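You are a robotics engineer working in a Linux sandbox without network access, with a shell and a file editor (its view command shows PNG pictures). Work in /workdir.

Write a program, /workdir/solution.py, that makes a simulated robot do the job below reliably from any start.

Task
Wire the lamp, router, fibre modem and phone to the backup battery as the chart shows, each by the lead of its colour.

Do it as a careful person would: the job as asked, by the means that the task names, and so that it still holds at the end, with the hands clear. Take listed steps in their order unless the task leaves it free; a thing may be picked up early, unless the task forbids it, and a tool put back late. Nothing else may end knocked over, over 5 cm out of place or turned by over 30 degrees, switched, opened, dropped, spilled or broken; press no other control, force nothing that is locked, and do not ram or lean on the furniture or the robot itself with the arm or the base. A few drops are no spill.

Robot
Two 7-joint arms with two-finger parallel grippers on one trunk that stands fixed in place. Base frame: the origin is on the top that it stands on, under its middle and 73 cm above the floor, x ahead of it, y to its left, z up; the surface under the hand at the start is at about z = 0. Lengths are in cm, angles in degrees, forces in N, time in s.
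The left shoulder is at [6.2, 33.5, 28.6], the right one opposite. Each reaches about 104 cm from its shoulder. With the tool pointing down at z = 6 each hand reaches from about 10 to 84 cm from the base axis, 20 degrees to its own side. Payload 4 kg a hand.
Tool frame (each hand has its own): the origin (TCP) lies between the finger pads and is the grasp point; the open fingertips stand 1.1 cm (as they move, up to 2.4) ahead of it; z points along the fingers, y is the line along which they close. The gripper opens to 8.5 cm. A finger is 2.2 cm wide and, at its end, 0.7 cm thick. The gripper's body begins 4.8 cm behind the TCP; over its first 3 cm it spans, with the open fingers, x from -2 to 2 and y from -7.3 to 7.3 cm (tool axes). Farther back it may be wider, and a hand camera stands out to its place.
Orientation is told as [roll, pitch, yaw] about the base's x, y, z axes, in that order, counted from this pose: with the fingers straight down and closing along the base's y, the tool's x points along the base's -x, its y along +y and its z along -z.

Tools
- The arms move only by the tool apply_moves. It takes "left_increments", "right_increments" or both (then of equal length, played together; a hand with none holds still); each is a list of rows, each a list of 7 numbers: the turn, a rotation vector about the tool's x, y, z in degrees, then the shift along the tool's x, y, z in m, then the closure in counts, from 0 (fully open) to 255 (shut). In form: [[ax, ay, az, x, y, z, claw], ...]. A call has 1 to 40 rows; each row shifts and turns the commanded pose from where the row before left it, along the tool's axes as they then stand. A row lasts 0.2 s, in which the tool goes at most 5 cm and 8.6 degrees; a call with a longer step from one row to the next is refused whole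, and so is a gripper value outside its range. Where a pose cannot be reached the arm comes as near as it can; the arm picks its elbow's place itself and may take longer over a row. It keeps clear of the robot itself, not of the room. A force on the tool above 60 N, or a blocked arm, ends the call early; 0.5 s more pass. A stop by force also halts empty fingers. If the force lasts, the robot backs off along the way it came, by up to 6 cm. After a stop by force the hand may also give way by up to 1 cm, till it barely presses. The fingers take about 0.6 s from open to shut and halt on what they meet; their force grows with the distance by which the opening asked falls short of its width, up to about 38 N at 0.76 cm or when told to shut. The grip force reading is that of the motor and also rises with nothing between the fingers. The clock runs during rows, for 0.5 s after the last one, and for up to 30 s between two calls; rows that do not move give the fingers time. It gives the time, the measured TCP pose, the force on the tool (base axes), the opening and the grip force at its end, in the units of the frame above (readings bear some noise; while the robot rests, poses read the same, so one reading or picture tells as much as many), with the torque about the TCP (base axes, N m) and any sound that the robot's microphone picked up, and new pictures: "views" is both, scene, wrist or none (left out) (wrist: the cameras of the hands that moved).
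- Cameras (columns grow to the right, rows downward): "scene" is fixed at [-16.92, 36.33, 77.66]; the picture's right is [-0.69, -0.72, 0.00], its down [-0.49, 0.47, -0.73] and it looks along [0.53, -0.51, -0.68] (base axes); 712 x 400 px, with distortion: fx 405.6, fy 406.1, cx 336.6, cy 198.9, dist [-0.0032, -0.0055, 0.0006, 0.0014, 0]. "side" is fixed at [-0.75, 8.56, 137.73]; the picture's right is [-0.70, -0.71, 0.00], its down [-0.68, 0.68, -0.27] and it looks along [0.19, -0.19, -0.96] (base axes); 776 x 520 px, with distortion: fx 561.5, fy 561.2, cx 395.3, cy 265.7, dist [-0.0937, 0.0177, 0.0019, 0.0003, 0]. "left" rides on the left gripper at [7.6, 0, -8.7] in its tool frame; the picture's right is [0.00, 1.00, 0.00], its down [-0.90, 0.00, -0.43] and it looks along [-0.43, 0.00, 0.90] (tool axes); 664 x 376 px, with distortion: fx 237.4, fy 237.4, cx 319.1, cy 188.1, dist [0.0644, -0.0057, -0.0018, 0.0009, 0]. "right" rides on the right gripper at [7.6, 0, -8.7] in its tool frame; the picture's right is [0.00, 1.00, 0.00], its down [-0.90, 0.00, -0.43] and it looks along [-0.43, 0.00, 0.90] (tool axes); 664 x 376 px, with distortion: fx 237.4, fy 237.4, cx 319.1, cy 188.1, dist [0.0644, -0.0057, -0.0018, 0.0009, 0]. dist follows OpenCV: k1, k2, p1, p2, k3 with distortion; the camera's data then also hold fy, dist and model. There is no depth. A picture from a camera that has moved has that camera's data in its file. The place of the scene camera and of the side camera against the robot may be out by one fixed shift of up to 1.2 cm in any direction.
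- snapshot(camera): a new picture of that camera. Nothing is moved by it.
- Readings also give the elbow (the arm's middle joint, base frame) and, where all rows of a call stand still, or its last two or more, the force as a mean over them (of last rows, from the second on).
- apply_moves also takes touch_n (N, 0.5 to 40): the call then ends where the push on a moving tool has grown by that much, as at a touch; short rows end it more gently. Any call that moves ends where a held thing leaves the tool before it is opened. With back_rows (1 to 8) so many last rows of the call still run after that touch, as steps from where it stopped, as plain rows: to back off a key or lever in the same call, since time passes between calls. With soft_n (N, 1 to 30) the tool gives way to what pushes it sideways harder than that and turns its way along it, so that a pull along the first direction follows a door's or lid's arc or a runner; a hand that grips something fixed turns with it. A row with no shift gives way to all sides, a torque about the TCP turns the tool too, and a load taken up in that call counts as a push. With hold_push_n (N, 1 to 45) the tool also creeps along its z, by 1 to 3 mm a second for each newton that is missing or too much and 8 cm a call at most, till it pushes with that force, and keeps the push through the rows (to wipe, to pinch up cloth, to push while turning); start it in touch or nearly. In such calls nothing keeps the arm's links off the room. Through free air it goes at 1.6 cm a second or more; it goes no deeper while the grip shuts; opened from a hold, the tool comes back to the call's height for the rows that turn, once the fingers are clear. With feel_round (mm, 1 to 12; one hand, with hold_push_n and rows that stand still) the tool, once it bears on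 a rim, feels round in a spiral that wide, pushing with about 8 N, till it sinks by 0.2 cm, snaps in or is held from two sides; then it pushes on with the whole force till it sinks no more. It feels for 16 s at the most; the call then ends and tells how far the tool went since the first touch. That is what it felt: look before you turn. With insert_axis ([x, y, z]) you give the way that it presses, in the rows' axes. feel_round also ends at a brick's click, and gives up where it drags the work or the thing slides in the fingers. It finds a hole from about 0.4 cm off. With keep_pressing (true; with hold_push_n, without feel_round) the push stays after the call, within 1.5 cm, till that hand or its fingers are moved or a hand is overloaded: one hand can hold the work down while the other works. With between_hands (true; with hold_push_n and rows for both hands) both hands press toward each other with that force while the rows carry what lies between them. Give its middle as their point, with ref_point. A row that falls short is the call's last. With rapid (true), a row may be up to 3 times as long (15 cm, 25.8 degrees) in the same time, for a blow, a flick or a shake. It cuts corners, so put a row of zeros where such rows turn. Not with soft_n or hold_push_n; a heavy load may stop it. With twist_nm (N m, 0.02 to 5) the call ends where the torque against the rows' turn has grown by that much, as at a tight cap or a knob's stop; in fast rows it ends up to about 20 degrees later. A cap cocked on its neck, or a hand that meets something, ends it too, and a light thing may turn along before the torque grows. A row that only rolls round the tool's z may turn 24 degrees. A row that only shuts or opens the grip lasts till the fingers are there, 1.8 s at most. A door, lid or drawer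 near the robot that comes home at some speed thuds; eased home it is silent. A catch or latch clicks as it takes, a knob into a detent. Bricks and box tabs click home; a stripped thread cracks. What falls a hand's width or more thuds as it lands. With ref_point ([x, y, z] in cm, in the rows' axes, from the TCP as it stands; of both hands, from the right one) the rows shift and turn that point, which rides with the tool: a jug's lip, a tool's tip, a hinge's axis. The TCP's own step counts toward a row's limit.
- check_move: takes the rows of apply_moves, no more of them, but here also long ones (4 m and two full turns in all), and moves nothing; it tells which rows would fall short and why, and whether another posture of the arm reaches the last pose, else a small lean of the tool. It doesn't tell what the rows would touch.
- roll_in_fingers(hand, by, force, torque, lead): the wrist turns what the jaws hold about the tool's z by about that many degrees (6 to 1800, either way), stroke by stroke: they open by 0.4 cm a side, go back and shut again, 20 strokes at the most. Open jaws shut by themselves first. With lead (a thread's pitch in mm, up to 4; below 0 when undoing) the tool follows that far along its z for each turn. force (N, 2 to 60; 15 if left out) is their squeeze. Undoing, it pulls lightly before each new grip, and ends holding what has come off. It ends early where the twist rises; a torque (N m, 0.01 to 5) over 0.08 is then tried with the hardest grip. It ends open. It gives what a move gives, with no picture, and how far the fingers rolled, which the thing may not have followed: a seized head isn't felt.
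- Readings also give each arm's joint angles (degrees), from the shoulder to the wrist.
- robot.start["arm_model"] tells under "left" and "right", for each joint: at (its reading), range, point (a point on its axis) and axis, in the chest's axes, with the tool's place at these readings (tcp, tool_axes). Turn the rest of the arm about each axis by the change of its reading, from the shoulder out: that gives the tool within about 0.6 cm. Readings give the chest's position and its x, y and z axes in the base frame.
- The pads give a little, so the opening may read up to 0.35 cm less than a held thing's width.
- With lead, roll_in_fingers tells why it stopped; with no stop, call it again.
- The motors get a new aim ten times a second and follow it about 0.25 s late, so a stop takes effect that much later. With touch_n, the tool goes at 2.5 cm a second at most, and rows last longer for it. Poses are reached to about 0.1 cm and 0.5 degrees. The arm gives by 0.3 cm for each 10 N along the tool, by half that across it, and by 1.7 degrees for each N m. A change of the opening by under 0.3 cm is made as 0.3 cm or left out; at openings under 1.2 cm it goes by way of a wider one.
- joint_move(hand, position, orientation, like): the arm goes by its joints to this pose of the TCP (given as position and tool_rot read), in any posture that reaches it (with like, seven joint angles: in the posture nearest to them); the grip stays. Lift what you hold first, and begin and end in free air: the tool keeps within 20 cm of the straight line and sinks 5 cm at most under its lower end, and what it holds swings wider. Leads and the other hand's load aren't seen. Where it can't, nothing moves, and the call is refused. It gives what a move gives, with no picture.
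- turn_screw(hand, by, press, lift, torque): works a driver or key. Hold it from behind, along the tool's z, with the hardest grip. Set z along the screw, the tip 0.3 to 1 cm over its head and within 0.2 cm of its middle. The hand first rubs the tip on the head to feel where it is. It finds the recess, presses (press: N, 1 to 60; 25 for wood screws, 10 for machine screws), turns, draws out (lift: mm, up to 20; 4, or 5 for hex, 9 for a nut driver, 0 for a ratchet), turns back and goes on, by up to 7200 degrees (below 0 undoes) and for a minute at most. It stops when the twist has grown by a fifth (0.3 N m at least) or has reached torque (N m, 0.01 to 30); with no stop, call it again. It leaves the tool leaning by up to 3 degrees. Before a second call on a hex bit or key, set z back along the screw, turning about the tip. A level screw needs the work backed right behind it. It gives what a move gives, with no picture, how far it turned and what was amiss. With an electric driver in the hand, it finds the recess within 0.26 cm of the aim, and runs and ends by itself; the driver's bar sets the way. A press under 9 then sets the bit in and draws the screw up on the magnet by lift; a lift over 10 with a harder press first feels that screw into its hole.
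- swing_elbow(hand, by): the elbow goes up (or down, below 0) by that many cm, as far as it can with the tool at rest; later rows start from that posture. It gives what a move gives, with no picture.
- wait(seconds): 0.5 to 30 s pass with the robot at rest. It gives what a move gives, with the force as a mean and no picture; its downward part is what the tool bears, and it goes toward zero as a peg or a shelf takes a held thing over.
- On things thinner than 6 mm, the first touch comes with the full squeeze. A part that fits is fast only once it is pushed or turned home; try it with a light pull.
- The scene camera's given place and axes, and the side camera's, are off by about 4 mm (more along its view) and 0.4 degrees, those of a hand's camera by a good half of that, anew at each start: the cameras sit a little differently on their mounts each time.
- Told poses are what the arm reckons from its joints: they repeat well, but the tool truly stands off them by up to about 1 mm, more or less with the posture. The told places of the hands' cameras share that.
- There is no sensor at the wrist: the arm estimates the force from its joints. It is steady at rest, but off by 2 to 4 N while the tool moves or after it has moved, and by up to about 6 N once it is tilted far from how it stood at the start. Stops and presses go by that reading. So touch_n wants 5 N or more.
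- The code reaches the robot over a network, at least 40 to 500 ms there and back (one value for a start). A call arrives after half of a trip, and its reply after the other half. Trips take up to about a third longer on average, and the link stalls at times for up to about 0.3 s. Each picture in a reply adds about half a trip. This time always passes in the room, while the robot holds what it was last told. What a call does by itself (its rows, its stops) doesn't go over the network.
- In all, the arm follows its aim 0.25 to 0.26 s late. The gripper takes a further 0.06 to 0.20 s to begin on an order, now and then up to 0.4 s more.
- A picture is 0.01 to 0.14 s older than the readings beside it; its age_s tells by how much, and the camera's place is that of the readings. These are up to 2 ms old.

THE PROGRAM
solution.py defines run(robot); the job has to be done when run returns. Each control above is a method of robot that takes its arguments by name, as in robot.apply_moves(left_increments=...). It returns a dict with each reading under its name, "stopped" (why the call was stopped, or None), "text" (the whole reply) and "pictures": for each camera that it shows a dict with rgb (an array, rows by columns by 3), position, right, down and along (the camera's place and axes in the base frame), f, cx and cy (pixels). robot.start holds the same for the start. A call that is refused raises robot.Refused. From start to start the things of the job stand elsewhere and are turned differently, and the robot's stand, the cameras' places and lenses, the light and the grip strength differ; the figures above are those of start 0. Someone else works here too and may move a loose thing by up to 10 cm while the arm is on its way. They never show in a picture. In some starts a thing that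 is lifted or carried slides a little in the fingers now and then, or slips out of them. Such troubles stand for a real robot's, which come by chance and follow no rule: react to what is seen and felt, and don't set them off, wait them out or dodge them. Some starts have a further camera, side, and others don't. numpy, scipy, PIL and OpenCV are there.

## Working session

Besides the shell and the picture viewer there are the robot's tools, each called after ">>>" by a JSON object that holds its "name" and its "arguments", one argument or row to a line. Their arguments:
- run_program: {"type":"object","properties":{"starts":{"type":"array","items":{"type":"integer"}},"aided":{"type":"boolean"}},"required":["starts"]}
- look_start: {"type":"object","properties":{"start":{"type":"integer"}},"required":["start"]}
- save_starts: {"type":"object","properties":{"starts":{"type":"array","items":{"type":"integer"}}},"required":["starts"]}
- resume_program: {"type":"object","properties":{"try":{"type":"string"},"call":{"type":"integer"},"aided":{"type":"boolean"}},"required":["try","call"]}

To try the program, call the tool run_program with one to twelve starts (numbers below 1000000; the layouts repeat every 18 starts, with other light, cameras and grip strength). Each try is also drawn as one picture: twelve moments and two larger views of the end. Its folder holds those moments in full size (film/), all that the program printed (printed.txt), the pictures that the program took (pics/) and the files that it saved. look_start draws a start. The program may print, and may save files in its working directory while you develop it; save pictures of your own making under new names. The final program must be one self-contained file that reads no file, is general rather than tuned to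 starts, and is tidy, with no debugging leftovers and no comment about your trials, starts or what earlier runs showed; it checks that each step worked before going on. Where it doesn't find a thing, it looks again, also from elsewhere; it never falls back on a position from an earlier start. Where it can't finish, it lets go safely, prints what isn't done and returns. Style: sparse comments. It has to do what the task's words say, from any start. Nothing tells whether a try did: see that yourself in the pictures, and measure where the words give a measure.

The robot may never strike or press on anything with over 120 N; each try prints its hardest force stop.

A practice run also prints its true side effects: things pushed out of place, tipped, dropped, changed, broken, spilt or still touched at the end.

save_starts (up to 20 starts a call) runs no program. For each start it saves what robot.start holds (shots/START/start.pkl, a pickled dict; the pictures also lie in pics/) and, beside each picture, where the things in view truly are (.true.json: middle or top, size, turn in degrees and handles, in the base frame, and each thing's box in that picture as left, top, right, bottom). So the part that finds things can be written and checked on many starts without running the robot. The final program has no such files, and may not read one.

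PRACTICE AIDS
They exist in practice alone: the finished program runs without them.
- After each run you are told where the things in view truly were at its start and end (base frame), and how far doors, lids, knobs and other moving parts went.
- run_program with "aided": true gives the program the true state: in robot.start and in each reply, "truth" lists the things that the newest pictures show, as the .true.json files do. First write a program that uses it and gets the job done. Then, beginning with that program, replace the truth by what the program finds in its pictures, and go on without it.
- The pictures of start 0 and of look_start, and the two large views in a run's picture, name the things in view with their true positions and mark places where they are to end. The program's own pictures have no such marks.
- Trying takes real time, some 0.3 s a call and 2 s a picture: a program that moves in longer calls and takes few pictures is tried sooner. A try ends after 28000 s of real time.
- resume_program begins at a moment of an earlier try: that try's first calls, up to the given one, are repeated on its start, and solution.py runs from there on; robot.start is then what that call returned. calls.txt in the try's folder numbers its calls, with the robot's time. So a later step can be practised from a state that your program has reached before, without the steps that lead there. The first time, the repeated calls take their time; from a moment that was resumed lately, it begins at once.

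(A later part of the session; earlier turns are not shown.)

```bash
cd /workdir; sed -n 1,420p solution.py
```

```text
"""Wires four devices to the backup battery as the wall chart shows.

The hand cameras find the sockets, read the chart and map the leads. Each plug is then gripped, carried
to its socket and pushed until it snaps in; one that can't be gripped where it lies is first pulled clear.
Lengths are in cm and angles in degrees. A pose is [x, y, z, roll, pitch, yaw].
"""
import collections
import functools
import itertools

import cv2
import numpy as np
from scipy import ndimage
from scipy.optimize import least_squares
from scipy.spatial.transform import Rotation

DOWN = np.diag([-1.0, 1.0, -1.0])
UP = np.array([0.0, 0.0, 1.0])
WRIST = 30.95  # from the wrist's centre to the TCP
HIGH = 31.0  # a TCP this high clears every device
OVER = 12.0  # and this high, every plug and lead
OPEN = 8.55
SNAG = 14  # a guarded move ends at this force, in N


class Setback(Exception):
    """A step did not work out."""


TROUBLES = (Setback, ValueError, cv2.error)  # a fit or a cut-out can fail on a poor picture


def axes_of(pose):
    return Rotation.from_euler("xyz", np.asarray(pose, float)[..., 3:], degrees=True).as_matrix() @ DOWN


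def heading(yaw):
    return np.array([np.cos(np.radians(yaw)), np.sin(np.radians(yaw)), 0.0])


def bearing(way):
    return np.degrees(np.arctan2(way[1], way[0]))


def wrap(angle):
    return (np.asarray(angle) + 180.0) % 360.0 - 180.0


def unit(v):
    return v / np.linalg.norm(v, axis=-1, keepdims=True)


def shifted(pose, by):
    return np.r_[pose[:3] + by, pose[3:]]


def raised(pose, z):
    return np.r_[pose[:2], z, pose[3:]]


def overhead(pose):
    return raised(pose, max(pose[2], OVER))


def between(poses, step, turn):
    """The poses after the first, filled in to steps no longer than those given."""
    out = []
    for a, b in zip(poses, poses[1:]):
        n = max(np.linalg.norm((b - a)[:3]) / step, np.linalg.norm((b - a)[3:]) / turn, 1)
        out += list(np.linspace(a, b, int(np.ceil(n)) + 1)[1:])
    return out


class View:
    """A picture with its camera; mount is a correction (shift, turn) in the camera's own axes."""

    def __init__(self, picture, mount=np.zeros(6)):
        self.picture = picture
        self.rgb = np.asarray(picture["rgb"])
        told = np.array([picture["right"], picture["down"], picture["along"]], float)
        self.axes = Rotation.from_rotvec(mount[3:], degrees=True).as_matrix() @ told
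        self.position = np.array(picture["position"], float) + mount[:3] @ told
        self.focal = np.array([picture["f"], picture.get("fy", picture["f"])], float)
        self.centre = np.array([picture["cx"], picture["cy"]], float)
        self.dist = np.array(picture.get("dist", np.zeros(5)), float)

    def tints(self):
        return tints(self.rgb)

    def deep_tints(self):
        """Tints that hold up in the gripper's shadow."""
        return tints(self.rgb, 0.1)

    def project(self, points):
        """Pixels of points; those behind the camera or far to its side fall outside the picture."""
        q = (np.asarray(points, float) - self.position) @ self.axes.T
        depth = np.maximum(q[..., 2], 0.5 * np.hypot(q[..., 0], q[..., 1]) + 1e-6)
        x, y = q[..., 0] / depth, q[..., 1] / depth
        k1, k2, p1, p2, k3 = self.dist
        r = x * x + y * y
        g = 1 + r * (k1 + r * (k2 + r * k3))
        u = x * g + 2 * p1 * x * y + p2 * (r + 2 * x * x)
        v = y * g + p1 * (r + 2 * y * y) + 2 * p2 * x * y
        return np.stack([u, v], -1) * self.focal + self.centre

    def sample(self, image, points, outside=0):
        """The image's values at a two-dimensional array of points."""
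        uv = self.project(points).astype(np.float32)
        return cv2.remap(image, uv[..., 0], uv[..., 1], cv2.INTER_LINEAR, borderValue=(outside,) * 3)


def grid(origin, across, down, columns, rows):
    """Points origin + column * across + row * down, as rows by columns by 3."""
    return origin + columns[None, :, None] * np.asarray(across) + rows[:, None, None] * np.asarray(down)


class Chain:
    """Kinematics of one arm, for many postures at a time."""

    def __init__(self, start, name):
        model = start["arm_model"][name]
        chest, origin = np.array(start["chest axes"], float), np.array(start["chest position"], float)
        self.at = np.array(model["at"], float)
        self.low, self.high = np.array(model["range"], float).T
        self.points = np.array(model["point"]) @ chest + origin
        self.hinges = unit(np.array(model["axis"]) @ chest)
        self.tcp = np.array(model["tcp"]) @ chest + origin
        self.tool = (np.array(model["tool_axes"]) @ chest).T
        self.shoulder = self.points[1]
        _, tool, points, hinges = self.forward(np.zeros((1, 7)))
        self.upright = tool[0]
        self.sense = np.sign(hinges[0] @ [0, 1, 1])
        self.upper, self.fore = np.diff(points[0, [1, 3, 5], 2])

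    def forward(self, q):
        frame, shift = np.tile(np.eye(3), (len(q), 1, 1)), np.zeros((len(q), 3))
        points, hinges = [], []
        for point, hinge, angle in zip(self.points, self.hinges, np.radians(q - self.at).T):
            points.append(frame @ point + shift)
            hinges.append(frame @ hinge)
            frame = frame @ Rotation.from_rotvec(np.outer(angle, hinge)).as_matrix()
            shift = points[-1] - frame @ point
        return frame @ self.tcp + shift, frame @ self.tool, np.stack(points, 1), np.stack(hinges, 1)

    def span(self, pose):
        return np.linalg.norm(pose[:3] - WRIST * axes_of(pose)[:, 2] - self.shoulder)

    def reaches(self, pose):
        return 26.0 < self.span(pose) < self.upper + self.fore - 1.5

    def postures(self, pose, swivels):
        """Joint angles for a pose, with the elbow swung from the top by each of the swivels."""
        tool = axes_of(pose)
        line = pose[:3] - WRIST * tool[:, 2] - self.shoulder
        span, along = np.linalg.norm(line), unit(line)
        ahead = (self.upper**2 - self.fore**2 + span**2) / (2 * span)
        top = unit(UP - along * along[2])
        out = []
        for swivel in np.radians(swivels):
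            side = top * np.cos(swivel) + np.cross(along, top) * np.sin(swivel)
            elbow = ahead * along + np.sqrt(max(self.upper**2 - ahead**2, 1.0)) * side
            upper, fore = unit(elbow), unit(line - elbow)
            hinge = unit(np.cross(upper, fore))
            a, b, c = Rotation.from_matrix(np.c_[np.cross(hinge, upper), hinge, upper]).as_euler("ZYZ", degrees=True)
            wrist = np.c_[np.cross(hinge, fore), hinge, fore].T @ tool @ self.upright.T
            rest = [np.degrees(np.arccos(upper @ fore)), *Rotation.from_matrix(wrist).as_euler("ZYZ", degrees=True)]
            out += [[a, b, c, *rest], [a + 180, -b, c + 180, *rest]]
        return wrap(np.array(out) * self.sense)

    def towards(self, q, pose):
        """The least change of the joints that brings the tool to a pose nearby."""
        target = axes_of(pose)
        for _ in range(2):
            tcp, tool, points, hinges = self.forward(q)
            error = np.c_[(pose[:3] - tcp) / 30, Rotation.from_matrix(target @ tool.transpose(0, 2, 1)).as_rotvec()]
            rates = np.concatenate([np.cross(hinges, tcp[:, None] - points) / 30, hinges], 2)
            weights = np.linalg.solve(rates.transpose(0, 2, 1) @ rates + 1e-4 * np.eye(6), error[..., None])
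            q = q + np.degrees(rates @ weights)[..., 0]
        return q, points

    def ease(self, q, poses):
        """The least margin of each posture along a path, from joint limits and the room; 1 is ample."""
        worst = np.full(len(q), 1.0)
        side = np.sign(self.shoulder[1])
        for pose in [poses[0]] + between(poses, 5.0, 12.0):
            q, points = self.towards(q, pose)
            limits = np.minimum(q - self.low, self.high - q) / [30, 20, 30, 4, 30, 12, 25]
            elbow = points[:, 3]
            room = np.c_[(np.where(side > 0, 47, 62) - side * elbow[:, 1]) / 5,
                         (np.hypot(elbow[:, 0], elbow[:, 1]) - 13) / 6,
                         (elbow[:, 2] - 28) / 8,
                         (np.abs(q[:, 5]) + 8) / 25]
            worst = np.minimum(worst, np.c_[limits, room].min(1))
        return worst


class Arm:
    """One arm with its gripper and camera; aim is the pose last asked for."""

    def __init__(self, robot, name):
        self.robot, self.name = robot, name
        self.chain = Chain(robot.start, name)
        self.side = 1 if name == "left" else -1
        self.rest = np.array([32.0, 38.0, HIGH] if self.side > 0 else [34.0, -56.0, HIGH])
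        self.mount = np.zeros(6)
        self.claw = 0
        self.heard = set()
        self.wary = False  # a cable may hang on the fingers until the hand has been up high
        self.barred = False  # the last move was refused, or fell short without meeting anything
        self.aim = np.zeros(6)
        self.read(robot.start, True)

    def read(self, reply, adopt=False):
        """Takes in a reply. The aim follows the readings after a stop or a miss, but not while the arm gives to a load."""
        self.pose = np.r_[reply[self.name + "_position"], reply[self.name + "_tool_rot"]].astype(float)
        self.pose[5] = self.aim[5] + wrap(self.pose[5] - self.aim[5])
        self.joints = np.array(reply[self.name + "_joint angles"], float)
        self.force = np.array(reply[self.name + "_force"], float)
        self.width = reply[self.name + "_width"]
        self.stopped = reply["stopped"]
        self.wary &= bool(self.stopped) or self.pose[2] < 25
        self.listen(reply)
        if adopt or self.stopped or self.off(self.aim) > 0.6 and np.linalg.norm(self.force) < 20:
            self.aim = self.pose.copy()

    def listen(self, reply):
        sounds = reply["text"].partition("heard:")[2].partition("\n")[0]
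        self.heard |= {sound for sound in ("snap", "pop") if sound in sounds}

    def off(self, pose):
        return max(np.linalg.norm((self.pose - pose)[:3]), np.linalg.norm(wrap((self.pose - pose)[3:])) / 4)

    def pull(self):
        """The level direction in which something draws the hand, or zeros."""
        level = self.force * [1, 1, 0]
        return unit(level) if np.linalg.norm(level) > 2.5 else np.zeros(3)

    def rows(self, poses):
        out = []
        for a, b in zip([self.aim] + poses, poses):
            frame = axes_of(a)
            turn = Rotation.from_matrix(frame.T @ axes_of(b)).as_rotvec(degrees=True)
            out.append([float(v) for v in (*turn, *((b - a)[:3] @ frame / 100), self.claw)])
        return out

    def call(self, control, **arguments):
        try:
            return control(**arguments)
        except self.robot.Refused as refusal:
            self.barred = True
            raise Setback(str(refusal))

    def play(self, poses, **options):
        reply = self.call(self.robot.apply_moves, **{self.name + "_increments": self.rows(poses)}, **options)
        path, self.aim = [self.aim, *poses], poses[-1].copy()
        self.read(reply, "hold_push_n" in options)
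        if "row's line" in (self.stopped or ""):
            self.aim = min(between(path, 0.02, 0.5), key=self.off)
        return reply

    def move(self, *poses, step=4.0, **options):
        """Goes straight from pose to pose, and tells whether it arrived."""
        path = between([self.aim, *poses], step, 7.0)
        if self.wary:
            options.setdefault("touch_n", SNAG)
        for i in range(0, len(path), 40):
            self.play(path[i:i + 40], **options)
            if self.stopped:
                break
        self.barred = not self.stopped and self.off(poses[-1]) > 0.6
        return not (self.stopped or self.barred)

    def go(self, *poses, **options):
        if not self.move(*poses, **options):
            raise Setback(self.stopped or f"the {self.name} hand fell short")
        self.aim += 0.4 * (self.pose - self.aim)  # keeps the reckoning of the aim from drifting

    def press(self, way, force):
        """Pushes one way with a force, or as hard as the wrist can, and eases off again."""
        self.move(shifted(self.aim, (0.6 + force / 12) * way), step=0.25, touch_n=force)
        if not self.stopped:
            self.move(shifted(self.aim, way * ((self.pose - self.aim)[:3] @ way)), step=1.0)

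    def jaws(self, opening):
        self.claw = claw_for(opening)
        self.play([self.aim])

    def look(self):
        reply = self.call(self.robot.snapshot, camera=self.name)
        self.listen(reply)
        return View(reply["pictures"][self.name], self.mount)

    def posture_for(self, poses):
        """The best posture in which to begin a path, and its margin."""
        if not all(self.chain.reaches(pose) for pose in poses):
            return None, -1.0
        swivels = np.arange(-60, 61, 15)
        q = self.chain.postures(poses[0], swivels)
        ease = self.chain.ease(q, poses)
        best = np.argmax(ease - np.abs(q - self.joints).sum(1) / 3000 - np.abs(np.repeat(swivels, 2)) / 400)
        return q[best], ease[best]

    def staging(self, pose):
        """A high pose, turned like the one given, at which the arm may take a new posture."""
        return np.array([32.0, 6.0 if self.side > 0 else -12.0, HIGH, 0, 0, pose[5]])

    def take_posture(self, pose, like):
        if self.pose[2] < HIGH - 1:
            self.rise()
        reply = self.call(self.robot.joint_move, hand=self.name, position=pose[:3].tolist(),
                          orientation=wrap(pose[3:]).tolist(), like=like.tolist())
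        self.aim = pose.copy()
        self.read(reply)
        self.barred = self.off(pose) > 0.6
        if self.barred:
            raise Setback(f"the {self.name} arm did not reach its posture")

    def lift(self):
        if self.aim[2] < OVER - 0.5:
            self.go(overhead(self.aim), touch_n=SNAG)

    def give_room(self):
        """Moves a little toward the middle, where neither the joints' ends nor the other arm bar the way."""
        way = (self.staging(self.aim) - self.aim)[:3]
        self.move(shifted(self.aim, way * 8 / max(np.linalg.norm(way), 8)), touch_n=SNAG)

    def rise(self):
        """Lifts the hand clear of the devices, nearer to its own shoulder where it is far out."""
        self.lift()
        top = np.r_[min(self.aim[0], 32.0), self.aim[1], HIGH, 0, 0, self.aim[5]]
        while self.chain.span(top) > 68:
            top[1] += self.side * 2.0
        self.move(top)
        if self.stopped or self.pose[2] < 20:
            raise Setback(f"the {self.name} hand could not rise")

    def reaches(self, pose):
        """Whether the pose is within reach and leaves room for the other hand at its rest."""
        return self.chain.reaches(pose) and self.side * pose[1] > -38 + 17 * (self.side < 0)

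    def ease(self, poses):
        if not all(self.reaches(pose) for pose in poses):
            return -1.0
        return self.posture_for([self.staging(poses[0]), overhead(poses[0]), *poses])[1]

    def travel(self, poses, fits):
        """Goes to the first pose from above, in a posture that suits the rest; fits tells if a path is free."""
        poses = [overhead(poses[0]), *poses]
        self.lift()
        self.aim[5] = poses[0][5] + wrap(self.aim[5] - poses[0][5])
        direct = [self.aim, *poses]
        if self.chain.ease(self.joints[None], direct)[0] < 0.6 or not fits(between(direct[:2], 2.0, 10.0)):
            staging = self.staging(poses[0])
            like, ease = self.posture_for([staging, *poses])
            if ease < 0.1:
                raise Setback(f"the {self.name} arm has no posture for this path")
            self.take_posture(staging, like)
        self.go(*poses[:2])

    def park(self):
        if np.linalg.norm(self.pose[:3] - self.rest) < 2:
            return
        options = []
        for yaw in (-90, 0, 60) if self.side < 0 else (60, 100, -30):
            pose = np.r_[self.rest, 0, 0, yaw]
            like, ease = self.posture_for([pose])
            options.append((ease - np.abs(like - self.joints).sum() / 500, pose, like))
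        self.take_posture(*max(options, key=lambda option: option[0])[1:])


def claw_for(opening):
    return float(np.clip(255 * (1 - opening / OPEN), 0, 255))


SOCKET_HEIGHT = 3.5
SOCKET_PITCH = 5.0  # between the battery's four outlets
OUTLETS = SOCKET_PITCH * np.array([1.5, 0.5, -0.5, -1.5])


def grey(view, blur=0.6):
    return cv2.GaussianBlur(view.rgb.astype(np.float32).mean(2), (0, 0), blur)


def ring_score(view, centres, along, spokes=8):
    """How much each place on an upright face looks like a round collar with a dark hole: 0 to 1."""
    image = grey(view)
    radii = np.array([0.12, 0.3, 0.5, 0.68, 0.95, 1.15])[:, None]
    angles = 2 * np.pi * (np.arange(spokes) + radii * 3) / spokes
    right, up = radii * np.cos(angles), radii * np.sin(angles)
    zones = np.array([view.sample(image, centres + a * along + b * UP, np.nan) for a, b in zip(right.flat, up.flat)])
    zones = np.log(zones.reshape(right.shape + zones.shape[1:]) + 10)
    for slope in right, up:
        zones -= np.multiply.outer(slope, np.tensordot(slope[-2:], zones[-2:], 2) / (slope[-2:]**2).sum())
    levels = zones.mean(1)
    roundness = levels.var(0) / (zones.var((0, 1)) + 0.001)
    hole = levels[2:4].max(0) - levels[0]
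    return np.nan_to_num(roundness * np.clip(hole / 0.15, 0, 1))


class Row:
    """The line of device fronts: its middle is the battery's, inward points into the sockets."""

    def __init__(self, middle, yaw):
        self.middle, self.yaw = np.array([*middle[:2], 0.0]), yaw
        self.inward, self.along = heading(yaw), heading(yaw + 90)

    def at(self, before, aside, z):
        return self.middle - before * self.inward + aside * self.along + z * UP

    def pose(self, before, aside, z, lean, yaw):
        return np.r_[self.at(before, aside, z), 0, -lean, self.yaw + yaw]

    def outlets(self):
        return [self.at(0, aside, SOCKET_HEIGHT) for aside in OUTLETS]

    def local(self, points):
        """Distance before the fronts, and to the left of the battery's middle."""
        return -(points - self.middle) @ self.inward, (points - self.middle) @ self.along
```

>>> {"name": "run_program", "arguments": {
  "starts": [100,101,102,103,104,105,106,107,108,109,110,111]
}}

```text
start 100: the program ran to its end; ended at 904 s after 353 calls; force stops 0; side effects: none; picture: runs/034_start100/film.png
truly, at the start (base frame, cm): yellow lead middle [30.7, -25.9, 0.3]; yellow plug middle [32.5, -9.3, 0.8], turned 69.0 degrees; yellow plug middle [37.5, -10.7, 0.8], turned 82.0 degrees; red lead middle [20.1, 16.0, 0.3]; red plug middle [24.5, -0.1, 0.8], turned 116.0 degrees; red plug middle [29.2, 2.0, 0.8], turned 113.0 degrees; blue lead middle [39.1, 16.3, 0.3]; blue plug middle [34.6, 1.6, 0.8], turned 70.0 degrees; blue plug middle [39.2, -0.8, 0.8], turned 77.0 degrees; green lead middle [19.1, -40.9, 0.3]; green plug middle [24.3, -25.0, 0.8], turned 45.0 degrees; green plug middle [28.9, -27.4, 0.8], turned -116.0 degrees
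truly, at the end (base frame, cm): yellow lead middle [33.7, 6.7, 1.5]; yellow plug middle [45.0, 29.5, 3.5], turned 30.0 degrees; yellow plug middle [45.0, -15.0, 3.5], turned 18.0 degrees; red lead middle [29.2, 5.5, 1.2]; red plug middle [45.0, -5.0, 3.5], turned -128.0 degrees; red plug middle [45.0, 14.0, 3.5], turned 179.0 degrees; blue lead middle [34.1, -9.5, 1.6]; blue plug middle [45.0, -28.5, 3.5], turned 154.0 degrees; blue plug middle [45.0, 0.0, 3.5], turned 133.0 degrees; green lead middle [40.4, -19.8, 3.5]; green plug middle [45.0, -10.0, 3.5], turned -71.0 degrees; green plug middle [45.0, -43.5, 3.5], turned -89.0 degrees
All four leads are plugged in.

start 101: the program ran to its end; ended at 805 s after 355 calls; force stops 0; side effects: none; picture: runs/034_start101/film.png
truly, at the start (base frame, cm): yellow lead middle [34.4, -25.0, 0.3]; yellow plug middle [28.8, -8.9, 0.8], turned 109.0 degrees; yellow plug middle [34.0, -9.5, 0.8], turned 77.0 degrees; red lead middle [31.8, 27.2, 0.3]; red plug middle [25.0, 12.0, 0.8], turned 73.0 degrees; red plug middle [30.0, 10.6, 0.8], turned -51.0 degrees; blue lead middle [32.4, 15.4, 0.7]; blue plug middle [35.2, -0.6, 0.8], turned -133.0 degrees; blue plug middle [40.1, 0.9, 0.8], turned 163.0 degrees; green lead middle [27.3, -40.5, 0.3]; green plug middle [26.4, -23.9, 0.8], turned 61.0 degrees; green plug middle [31.6, -24.4, 0.8], turned 55.0 degrees
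truly, at the end (base frame, cm): yellow lead middle [34.2, 6.8, 1.3]; yellow plug middle [45.0, 29.5, 3.5], turned 14.0 degrees; yellow plug middle [45.0, -15.0, 3.5], turned -18.0 degrees; red lead middle [29.6, 5.1, 1.2]; red plug middle [45.0, -5.0, 3.5], turned -165.0 degrees; red plug middle [45.0, 14.0, 3.5], turned 149.0 degrees; blue lead middle [38.2, -5.4, 2.5]; blue plug middle [45.0, -28.5, 3.5], turned 90.0 degrees; blue plug middle [45.0, 0.0, 3.5], turned -129.0 degrees; green lead middle [30.9, -26.9, 1.1]; green plug middle [45.0, -10.0, 3.5], turned 28.0 degrees; green plug middle [45.0, -43.5, 3.5], turned -4.0 degrees
All four leads are plugged in.

start 102: the program ran to its end; ended at 930 s after 398 calls; force stops 0; side effects: none; picture: runs/034_start102/film.png
truly, at the start (base frame, cm): yellow lead middle [30.1, -21.2, 0.3]; yellow plug middle [29.9, -4.1, 0.8], turned 81.0 degrees; yellow plug middle [34.4, -6.7, 0.8], turned 50.0 degrees; red lead middle [21.3, 18.5, 0.3]; red plug middle [21.7, 1.8, 0.8], turned 102.0 degrees; red plug middle [26.8, 2.7, 0.8], turned 99.0 degrees; blue lead middle [32.0, 17.9, 0.3]; blue plug middle [36.4, 1.8, 0.8], turned 137.0 degrees; blue plug middle [41.2, 4.0, 0.8], turned 132.0 degrees; green lead middle [17.5, -39.5, 0.3]; green plug middle [20.5, -23.1, 0.8], turned 47.0 degrees; green plug middle [25.4, -24.8, 0.8], turned 67.0 degrees
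truly, at the end (base frame, cm): yellow lead middle [34.7, 5.0, 1.7]; yellow plug middle [45.0, 29.5, 3.5], turned 8.0 degrees; yellow plug middle [45.0, -15.0, 3.5], turned -8.0 degrees; red lead middle [29.2, 5.6, 1.2]; red plug middle [45.0, -5.0, 3.5], turned 179.0 degrees; red plug middle [45.0, 14.0, 3.5], turned 172.0 degrees; blue lead middle [33.9, -9.7, 2.0]; blue plug middle [45.0, -28.5, 3.5], turned -120.0 degrees; blue plug middle [45.0, 0.0, 3.5], turned 98.0 degrees; green lead middle [31.0, -26.8, 1.1]; green plug middle [45.0, -10.0, 3.5], turned -48.0 degrees; green plug middle [45.0, -43.5, 3.5], turned 4.0 degrees
All four leads are plugged in.

start 103: the program ran to its end; ended at 968 s after 383 calls; force stops 1, the hardest at 60 N; side effects: none; picture: runs/034_start103/film.png
truly, at the start (base frame, cm): yellow lead middle [33.8, -28.1, 0.4]; yellow plug middle [32.8, -11.5, 0.8], turned 165.0 degrees; yellow plug middle [37.9, -12.0, 0.8], turned 89.0 degrees; red lead middle [14.8, 10.1, 0.3]; red plug middle [20.0, -5.8, 0.8], turned 119.0 degrees; red plug middle [24.6, -3.4, 0.8], turned 116.0 degrees; blue lead middle [25.8, 23.4, 0.3]; blue plug middle [32.5, 8.1, 0.8], turned 145.0 degrees; blue plug middle [36.8, 10.9, 0.8], turned 140.0 degrees; green lead middle [30.0, -31.6, 0.4]; green plug middle [21.5, -16.8, 0.8], turned 137.0 degrees; green plug middle [25.1, -16.3, 0.8], turned -118.0 degrees
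truly, at the end (base frame, cm): yellow lead middle [30.8, 3.9, 1.8]; yellow plug middle [40.0, 29.5, 3.5], turned -41.0 degrees; yellow plug middle [40.0, -15.0, 3.4], turned 53.0 degrees; red lead middle [24.2, 5.6, 1.1]; red plug middle [40.0, -5.0, 3.5], turned -179.0 degrees; red plug middle [40.0, 14.0, 3.5], turned -173.0 degrees; blue lead middle [29.4, -12.8, 2.1]; blue plug middle [40.0, -28.5, 3.5], turned -88.0 degrees; blue plug middle [40.0, 0.0, 3.5], turned -133.0 degrees; green lead middle [33.9, -22.9, 2.7]; green plug middle [40.0, -10.0, 3.5], turned 49.0 degrees; green plug middle [40.0, -43.5, 3.5], turned -31.0 degrees
All four leads are plugged in.

start 104: the program ran to its end; ended at 1368 s after 514 calls; force stops 1, the hardest at 60 N; side effects: none; picture: runs/034_start104/film.png
truly, at the start (base frame, cm): yellow lead middle [28.4, -43.1, 0.3]; yellow plug middle [27.2, -26.5, 0.8], turned 113.0 degrees; yellow plug middle [32.4, -26.9, 0.8], turned 77.0 degrees; red lead middle [30.6, 3.9, 0.4]; red plug middle [19.5, -8.6, 0.8], turned -118.0 degrees; red plug middle [24.1, -11.4, 0.8], turned -126.0 degrees; blue lead middle [27.2, -0.3, 0.3]; blue plug middle [32.6, -16.1, 0.8], turned 114.0 degrees; blue plug middle [37.2, -13.6, 0.8], turned 98.0 degrees; green lead middle [15.1, -43.8, 0.3]; green plug middle [16.1, -27.1, 0.8], turned 54.0 degrees; green plug middle [21.2, -28.2, 0.8], turned 74.0 degrees
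truly, at the end (base frame, cm): yellow lead middle [29.7, 0.0, 1.7]; yellow plug middle [40.0, 24.5, 3.5], turned -3.0 degrees; yellow plug middle [40.0, -20.0, 3.5], turned 24.0 degrees; red lead middle [24.5, 0.2, 1.2]; red plug middle [40.0, -10.0, 3.5], turned -148.0 degrees; red plug middle [40.0, 9.0, 3.5], turned -174.0 degrees; blue lead middle [27.6, -14.9, 1.5]; blue plug middle [40.0, -33.5, 3.5], turned -169.0 degrees; blue plug middle [40.0, -5.0, 3.5], turned 99.0 degrees; green lead middle [26.2, -31.9, 1.3]; green plug middle [40.0, -15.0, 3.5], turned 56.0 degrees; green plug middle [40.0, -48.5, 3.5], turned -32.0 degrees
All four leads are plugged in.

start 105: the program ran to its end; ended at 793 s after 350 calls; force stops 0; side effects: none; picture: runs/034_start105/film.png
truly, at the start (base frame, cm): yellow lead middle [40.3, -25.8, 0.3]; yellow plug middle [37.0, -9.4, 0.8], turned 120.0 degrees; yellow plug middle [42.2, -9.2, 0.8], turned 85.0 degrees; red lead middle [20.9, 9.9, 0.3]; red plug middle [23.2, -6.7, 0.8], turned 109.0 degrees; red plug middle [28.1, -5.2, 0.8], turned 106.0 degrees; blue lead middle [35.5, 17.4, 0.3]; blue plug middle [28.7, 2.1, 0.8], turned 97.0 degrees; blue plug middle [33.7, 0.8, 0.8], turned 92.0 degrees; green lead middle [20.1, -35.9, 0.3]; green plug middle [20.8, -19.2, 0.8], turned 56.0 degrees; green plug middle [25.9, -20.2, 0.8], turned 75.0 degrees
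truly, at the end (base frame, cm): yellow lead middle [34.7, 5.0, 1.7]; yellow plug middle [45.0, 29.5, 3.5], turned 8.0 degrees; yellow plug middle [45.0, -15.0, 3.5], turned 44.0 degrees; red lead middle [29.2, 5.6, 1.2]; red plug middle [45.0, -5.0, 3.5], turned 165.0 degrees; red plug middle [45.0, 14.0, 3.5], turned -159.0 degrees; blue lead middle [32.5, -9.6, 1.4]; blue plug middle [45.0, -28.5, 3.5], turned -133.0 degrees; blue plug middle [45.0, 0.0, 3.5], turned -145.0 degrees; green lead middle [31.0, -27.1, 1.2]; green plug middle [45.0, -10.0, 3.5], turned 20.0 degrees; green plug middle [45.0, -43.5, 3.5], turned -44.0 degrees
All four leads are plugged in.

start 106: the program ran to its end; ended at 809 s after 352 calls; force stops 0; side effects: none; picture: runs/034_start106/film.png
truly, at the start (base frame, cm): yellow lead middle [39.6, -22.9, 0.3]; yellow plug middle [34.6, -7.0, 0.8], turned 126.0 degrees; yellow plug middle [39.7, -6.2, 0.8], turned 91.0 degrees; red lead middle [20.3, 14.2, 0.3]; red plug middle [21.9, -2.4, 0.8], turned 106.0 degrees; red plug middle [26.9, -1.1, 0.8], turned 103.0 degrees; blue lead middle [37.6, 21.5, 0.3]; blue plug middle [33.3, 5.4, 0.8], turned 106.0 degrees; blue plug middle [38.5, 4.8, 0.8], turned 101.0 degrees; green lead middle [27.9, -25.4, 0.3]; green plug middle [17.1, -12.7, 0.8], turned 98.0 degrees; green plug middle [21.6, -10.0, 0.8], turned 118.0 degrees
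truly, at the end (base frame, cm): yellow lead middle [34.7, 5.0, 1.8]; yellow plug middle [45.0, 29.5, 3.5], turned -20.0 degrees; yellow plug middle [45.0, -15.0, 3.5], turned 14.0 degrees; red lead middle [29.2, 5.6, 1.2]; red plug middle [45.0, -5.0, 3.5], turned -141.0 degrees; red plug middle [45.0, 14.0, 3.5], turned -143.0 degrees; blue lead middle [32.5, -9.7, 1.5]; blue plug middle [45.0, -28.5, 3.5], turned 178.0 degrees; blue plug middle [45.0, 0.0, 3.5], turned -132.0 degrees; green lead middle [34.3, -29.9, 2.1]; green plug middle [45.0, -10.0, 3.5], turned -84.0 degrees; green plug middle [45.0, -43.5, 3.5], turned 7.0 degrees
All four leads are plugged in.

start 107: the program ran to its end; ended at 1040 s after 389 calls; force stops 1, the hardest at 60 N; side effects: none; picture: runs/034_start107/film.png
truly, at the start (base frame, cm): yellow lead middle [39.1, -40.8, 0.3]; yellow plug middle [33.5, -26.4, 0.8], turned 143.0 degrees; yellow plug middle [37.9, -23.7, 0.8], turned 110.0 degrees; red lead middle [31.5, 9.3, 0.3]; red plug middle [23.5, -6.3, 0.8], turned 100.0 degrees; red plug middle [29.0, -6.3, 0.8], turned -138.0 degrees; blue lead middle [39.7, 17.5, 0.3]; blue plug middle [34.8, 2.6, 0.8], turned -103.0 degrees; blue plug middle [38.6, -0.1, 0.8], turned 81.0 degrees; green lead middle [24.9, -35.7, 0.3]; green plug middle [19.2, -20.0, 0.8], turned 77.0 degrees; green plug middle [24.3, -19.0, 0.8], turned 97.0 degrees
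truly, at the end (base frame, cm): yellow lead middle [33.7, 7.1, 1.1]; yellow plug middle [45.0, 29.5, 3.5], turned 20.0 degrees; yellow plug middle [45.0, -15.0, 3.5], turned 6.0 degrees; red lead middle [33.0, 4.1, 1.6]; red plug middle [45.0, -5.0, 3.5], turned -155.0 degrees; red plug middle [45.0, 14.0, 3.5], turned 178.0 degrees; blue lead middle [33.1, -8.2, 1.3]; blue plug middle [45.0, -28.5, 3.5], turned 174.0 degrees; blue plug middle [45.0, 0.0, 3.5], turned 177.0 degrees; green lead middle [30.9, -26.7, 1.1]; green plug middle [45.0, -10.0, 3.5], turned 45.0 degrees; green plug middle [45.0, -43.5, 3.5], turned 28.0 degrees
All four leads are plugged in.

start 108: the program ran to its end; ended at 1219 s after 469 calls; force stops 0; side effects: none; picture: runs/034_start108/film.png
truly, at the start (base frame, cm): yellow lead middle [24.5, -41.9, 0.4]; yellow plug middle [30.6, -25.7, 0.8], turned -118.0 degrees; yellow plug middle [34.7, -29.6, 0.8], turned -106.0 degrees; red lead middle [29.3, 6.4, 0.3]; red plug middle [27.3, -10.1, 0.8], turned 94.0 degrees; red plug middle [32.5, -10.0, 0.8], turned 84.0 degrees; blue lead middle [35.7, 12.7, 0.3]; blue plug middle [31.0, -2.9, 0.8], turned -147.0 degrees; blue plug middle [36.1, -3.9, 0.8], turned 68.0 degrees; green lead middle [24.2, -33.9, 0.3]; green plug middle [14.6, -20.1, 0.8], turned 146.0 degrees; green plug middle [19.3, -18.0, 0.8], turned 171.0 degrees
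truly, at the end (base frame, cm): yellow lead middle [36.8, -1.5, 3.4]; yellow plug middle [40.0, 24.5, 3.5], turned 27.0 degrees; yellow plug middle [39.9, -20.0, 3.4], turned -35.0 degrees; red lead middle [24.9, -0.5, 1.3]; red plug middle [40.0, -10.0, 3.5], turned 23.0 degrees; red plug middle [40.0, 9.0, 3.5], turned 126.0 degrees; blue lead middle [29.5, -12.3, 1.2]; blue plug middle [40.0, -33.5, 3.5], turned -172.0 degrees; blue plug middle [40.0, -5.0, 3.5], turned 154.0 degrees; green lead middle [34.7, -28.1, 2.6]; green plug middle [39.7, -15.0, 3.6], turned -151.0 degrees; green plug middle [40.0, -48.5, 3.5], turned -45.0 degrees
All four leads are plugged in.

start 109: the program ran to its end; ended at 967 s after 439 calls; force stops 1, the hardest at 60 N; side effects: none; picture: runs/034_start109/film.png
truly, at the start (base frame, cm): yellow lead middle [26.5, -38.5, 0.4]; yellow plug middle [31.0, -21.8, 0.8], turned -108.0 degrees; yellow plug middle [35.1, -25.0, 0.8], turned -97.0 degrees; red lead middle [26.9, 13.4, 0.3]; red plug middle [19.1, -1.2, 0.8], turned 132.0 degrees; red plug middle [23.9, -3.1, 0.8], turned 84.0 degrees; blue lead middle [30.6, 27.0, 0.4]; blue plug middle [31.3, 10.5, 0.8], turned -67.0 degrees; blue plug middle [36.4, 11.2, 0.8], turned 106.0 degrees; green lead middle [25.7, -35.3, 0.4]; green plug middle [20.6, -19.6, 0.8], turned 146.0 degrees; green plug middle [25.8, -18.6, 0.8], turned 152.0 degrees
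truly, at the end (base frame, cm): yellow lead middle [31.1, 4.0, 2.3]; yellow plug middle [40.0, 29.5, 3.5], turned 15.0 degrees; yellow plug middle [40.0, -15.0, 3.5], turned -31.0 degrees; red lead middle [25.6, 5.8, 1.2]; red plug middle [40.0, -5.0, 3.5], turned 134.0 degrees; red plug middle [40.0, 14.0, 3.5], turned -175.0 degrees; blue lead middle [27.4, -10.1, 1.4]; blue plug middle [40.0, -28.5, 3.5], turned -48.0 degrees; blue plug middle [40.0, 0.0, 3.5], turned 131.0 degrees; green lead middle [26.0, -27.1, 1.1]; green plug middle [40.0, -10.0, 3.5], turned 33.0 degrees; green plug middle [40.0, -43.5, 3.5], turned 27.0 degrees
All four leads are plugged in.

start 110: the program ran to its end; ended at 1206 s after 475 calls; force stops 0; side effects: none; picture: runs/034_start110/film.png
truly, at the start (base frame, cm): yellow lead middle [27.0, -26.1, 0.3]; yellow plug middle [31.8, -10.1, 0.8], turned -5.0 degrees; yellow plug middle [36.5, -12.3, 0.8], turned -7.0 degrees; red lead middle [21.3, 16.8, 0.3]; red plug middle [19.0, 0.2, 0.8], turned 93.0 degrees; red plug middle [24.2, 0.3, 0.8], turned 90.0 degrees; blue lead middle [38.4, 25.3, 0.3]; blue plug middle [36.7, 9.8, 0.8], turned 85.0 degrees; blue plug middle [41.8, 8.6, 0.8], turned 89.0 degrees; green lead middle [20.3, -41.7, 0.3]; green plug middle [21.5, -25.0, 0.8], turned 49.0 degrees; green plug middle [26.6, -26.2, 0.8], turned 92.0 degrees
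truly, at the end (base frame, cm): yellow lead middle [36.7, 3.5, 2.3]; yellow plug middle [45.0, 29.5, 3.5], turned 52.0 degrees; yellow plug middle [45.0, -15.0, 3.5], turned -24.0 degrees; red lead middle [29.2, 5.5, 1.2]; red plug middle [45.0, -5.0, 3.5], turned -149.0 degrees; red plug middle [45.0, 14.0, 3.5], turned -157.0 degrees; blue lead middle [34.4, -13.2, 2.1]; blue plug middle [44.9, -28.5, 3.4], turned 173.0 degrees; blue plug middle [45.0, 0.0, 3.5], turned 83.0 degrees; green lead middle [37.2, -23.0, 2.4]; green plug middle [45.0, -10.0, 3.5], turned -153.0 degrees; green plug middle [45.0, -43.5, 3.5], turned -12.0 degrees
All four leads are plugged in.

start 111: the program ran to its end; ended at 905 s after 353 calls; force stops 0; side effects: none; picture: runs/034_start111/film.png
truly, at the start (base frame, cm): yellow lead middle [33.0, -29.0, 0.3]; yellow plug middle [36.6, -12.6, 0.8], turned 159.0 degrees; yellow plug middle [41.4, -14.6, 0.8], turned 65.0 degrees; red lead middle [22.7, 27.1, 0.3]; red plug middle [26.0, 10.7, 0.8], turned 112.0 degrees; red plug middle [30.9, 12.5, 0.8], turned 109.0 degrees; blue lead middle [36.6, 12.6, 0.3]; blue plug middle [28.3, -0.8, 0.8], turned 60.0 degrees; blue plug middle [32.4, -4.0, 0.8], turned 63.0 degrees; green lead middle [27.0, -40.6, 0.4]; green plug middle [20.9, -24.6, 0.8], turned 94.0 degrees; green plug middle [25.6, -24.5, 0.8], turned -78.0 degrees
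truly, at the end (base frame, cm): yellow lead middle [33.7, 6.9, 1.3]; yellow plug middle [45.0, 29.5, 3.5], turned 20.0 degrees; yellow plug middle [45.0, -15.0, 3.5], turned -12.0 degrees; red lead middle [29.3, 6.1, 1.1]; red plug middle [45.0, -5.0, 3.5], turned 167.0 degrees; red plug middle [45.0, 14.0, 3.5], turned 95.0 degrees; blue lead middle [30.2, -15.0, 1.2]; blue plug middle [45.0, -28.5, 3.5], turned -163.0 degrees; blue plug middle [45.0, 0.0, 3.5], turned -170.0 degrees; green lead middle [30.9, -26.9, 1.2]; green plug middle [45.0, -10.0, 3.5], turned 39.0 degrees; green plug middle [45.0, -43.5, 3.5], turned 16.0 degrees
All four leads are plugged in.
```

```bash
cd /workdir; ls runs/034_start108; for s in 103 104 107 109 108; do echo == $s; cat runs/034_start$s/printed.txt | head; grep -n -i -E "force|stop" runs/034_start$s/calls.txt | head -8; done; head -20 runs/034_start108/calls.txt
```

```text
calls.txt
film
film.png
pics
printed.txt
solution.py
== 103
All four leads are plugged in.
== 104
All four leads are plugged in.
== 107
All four leads are plugged in.
== 109
All four leads are plugged in.
== 108
All four leads are plugged in.
1 3.1 s joint_move
2 5.7 s apply_moves
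3 5.9 s snapshot
4 7.8 s apply_moves
5 8.0 s snapshot
6 11.0 s apply_moves
7 11.2 s snapshot
8 13.9 s apply_moves
9 14.2 s snapshot
10 16.4 s apply_moves
11 16.6 s snapshot
12 18.7 s apply_moves
13 21.6 s joint_move
14 24.6 s apply_moves
15 24.8 s snapshot
16 27.0 s apply_moves
17 30.7 s joint_move
18 32.9 s apply_moves
19 33.1 s snapshot
20 35.8 s apply_moves
```

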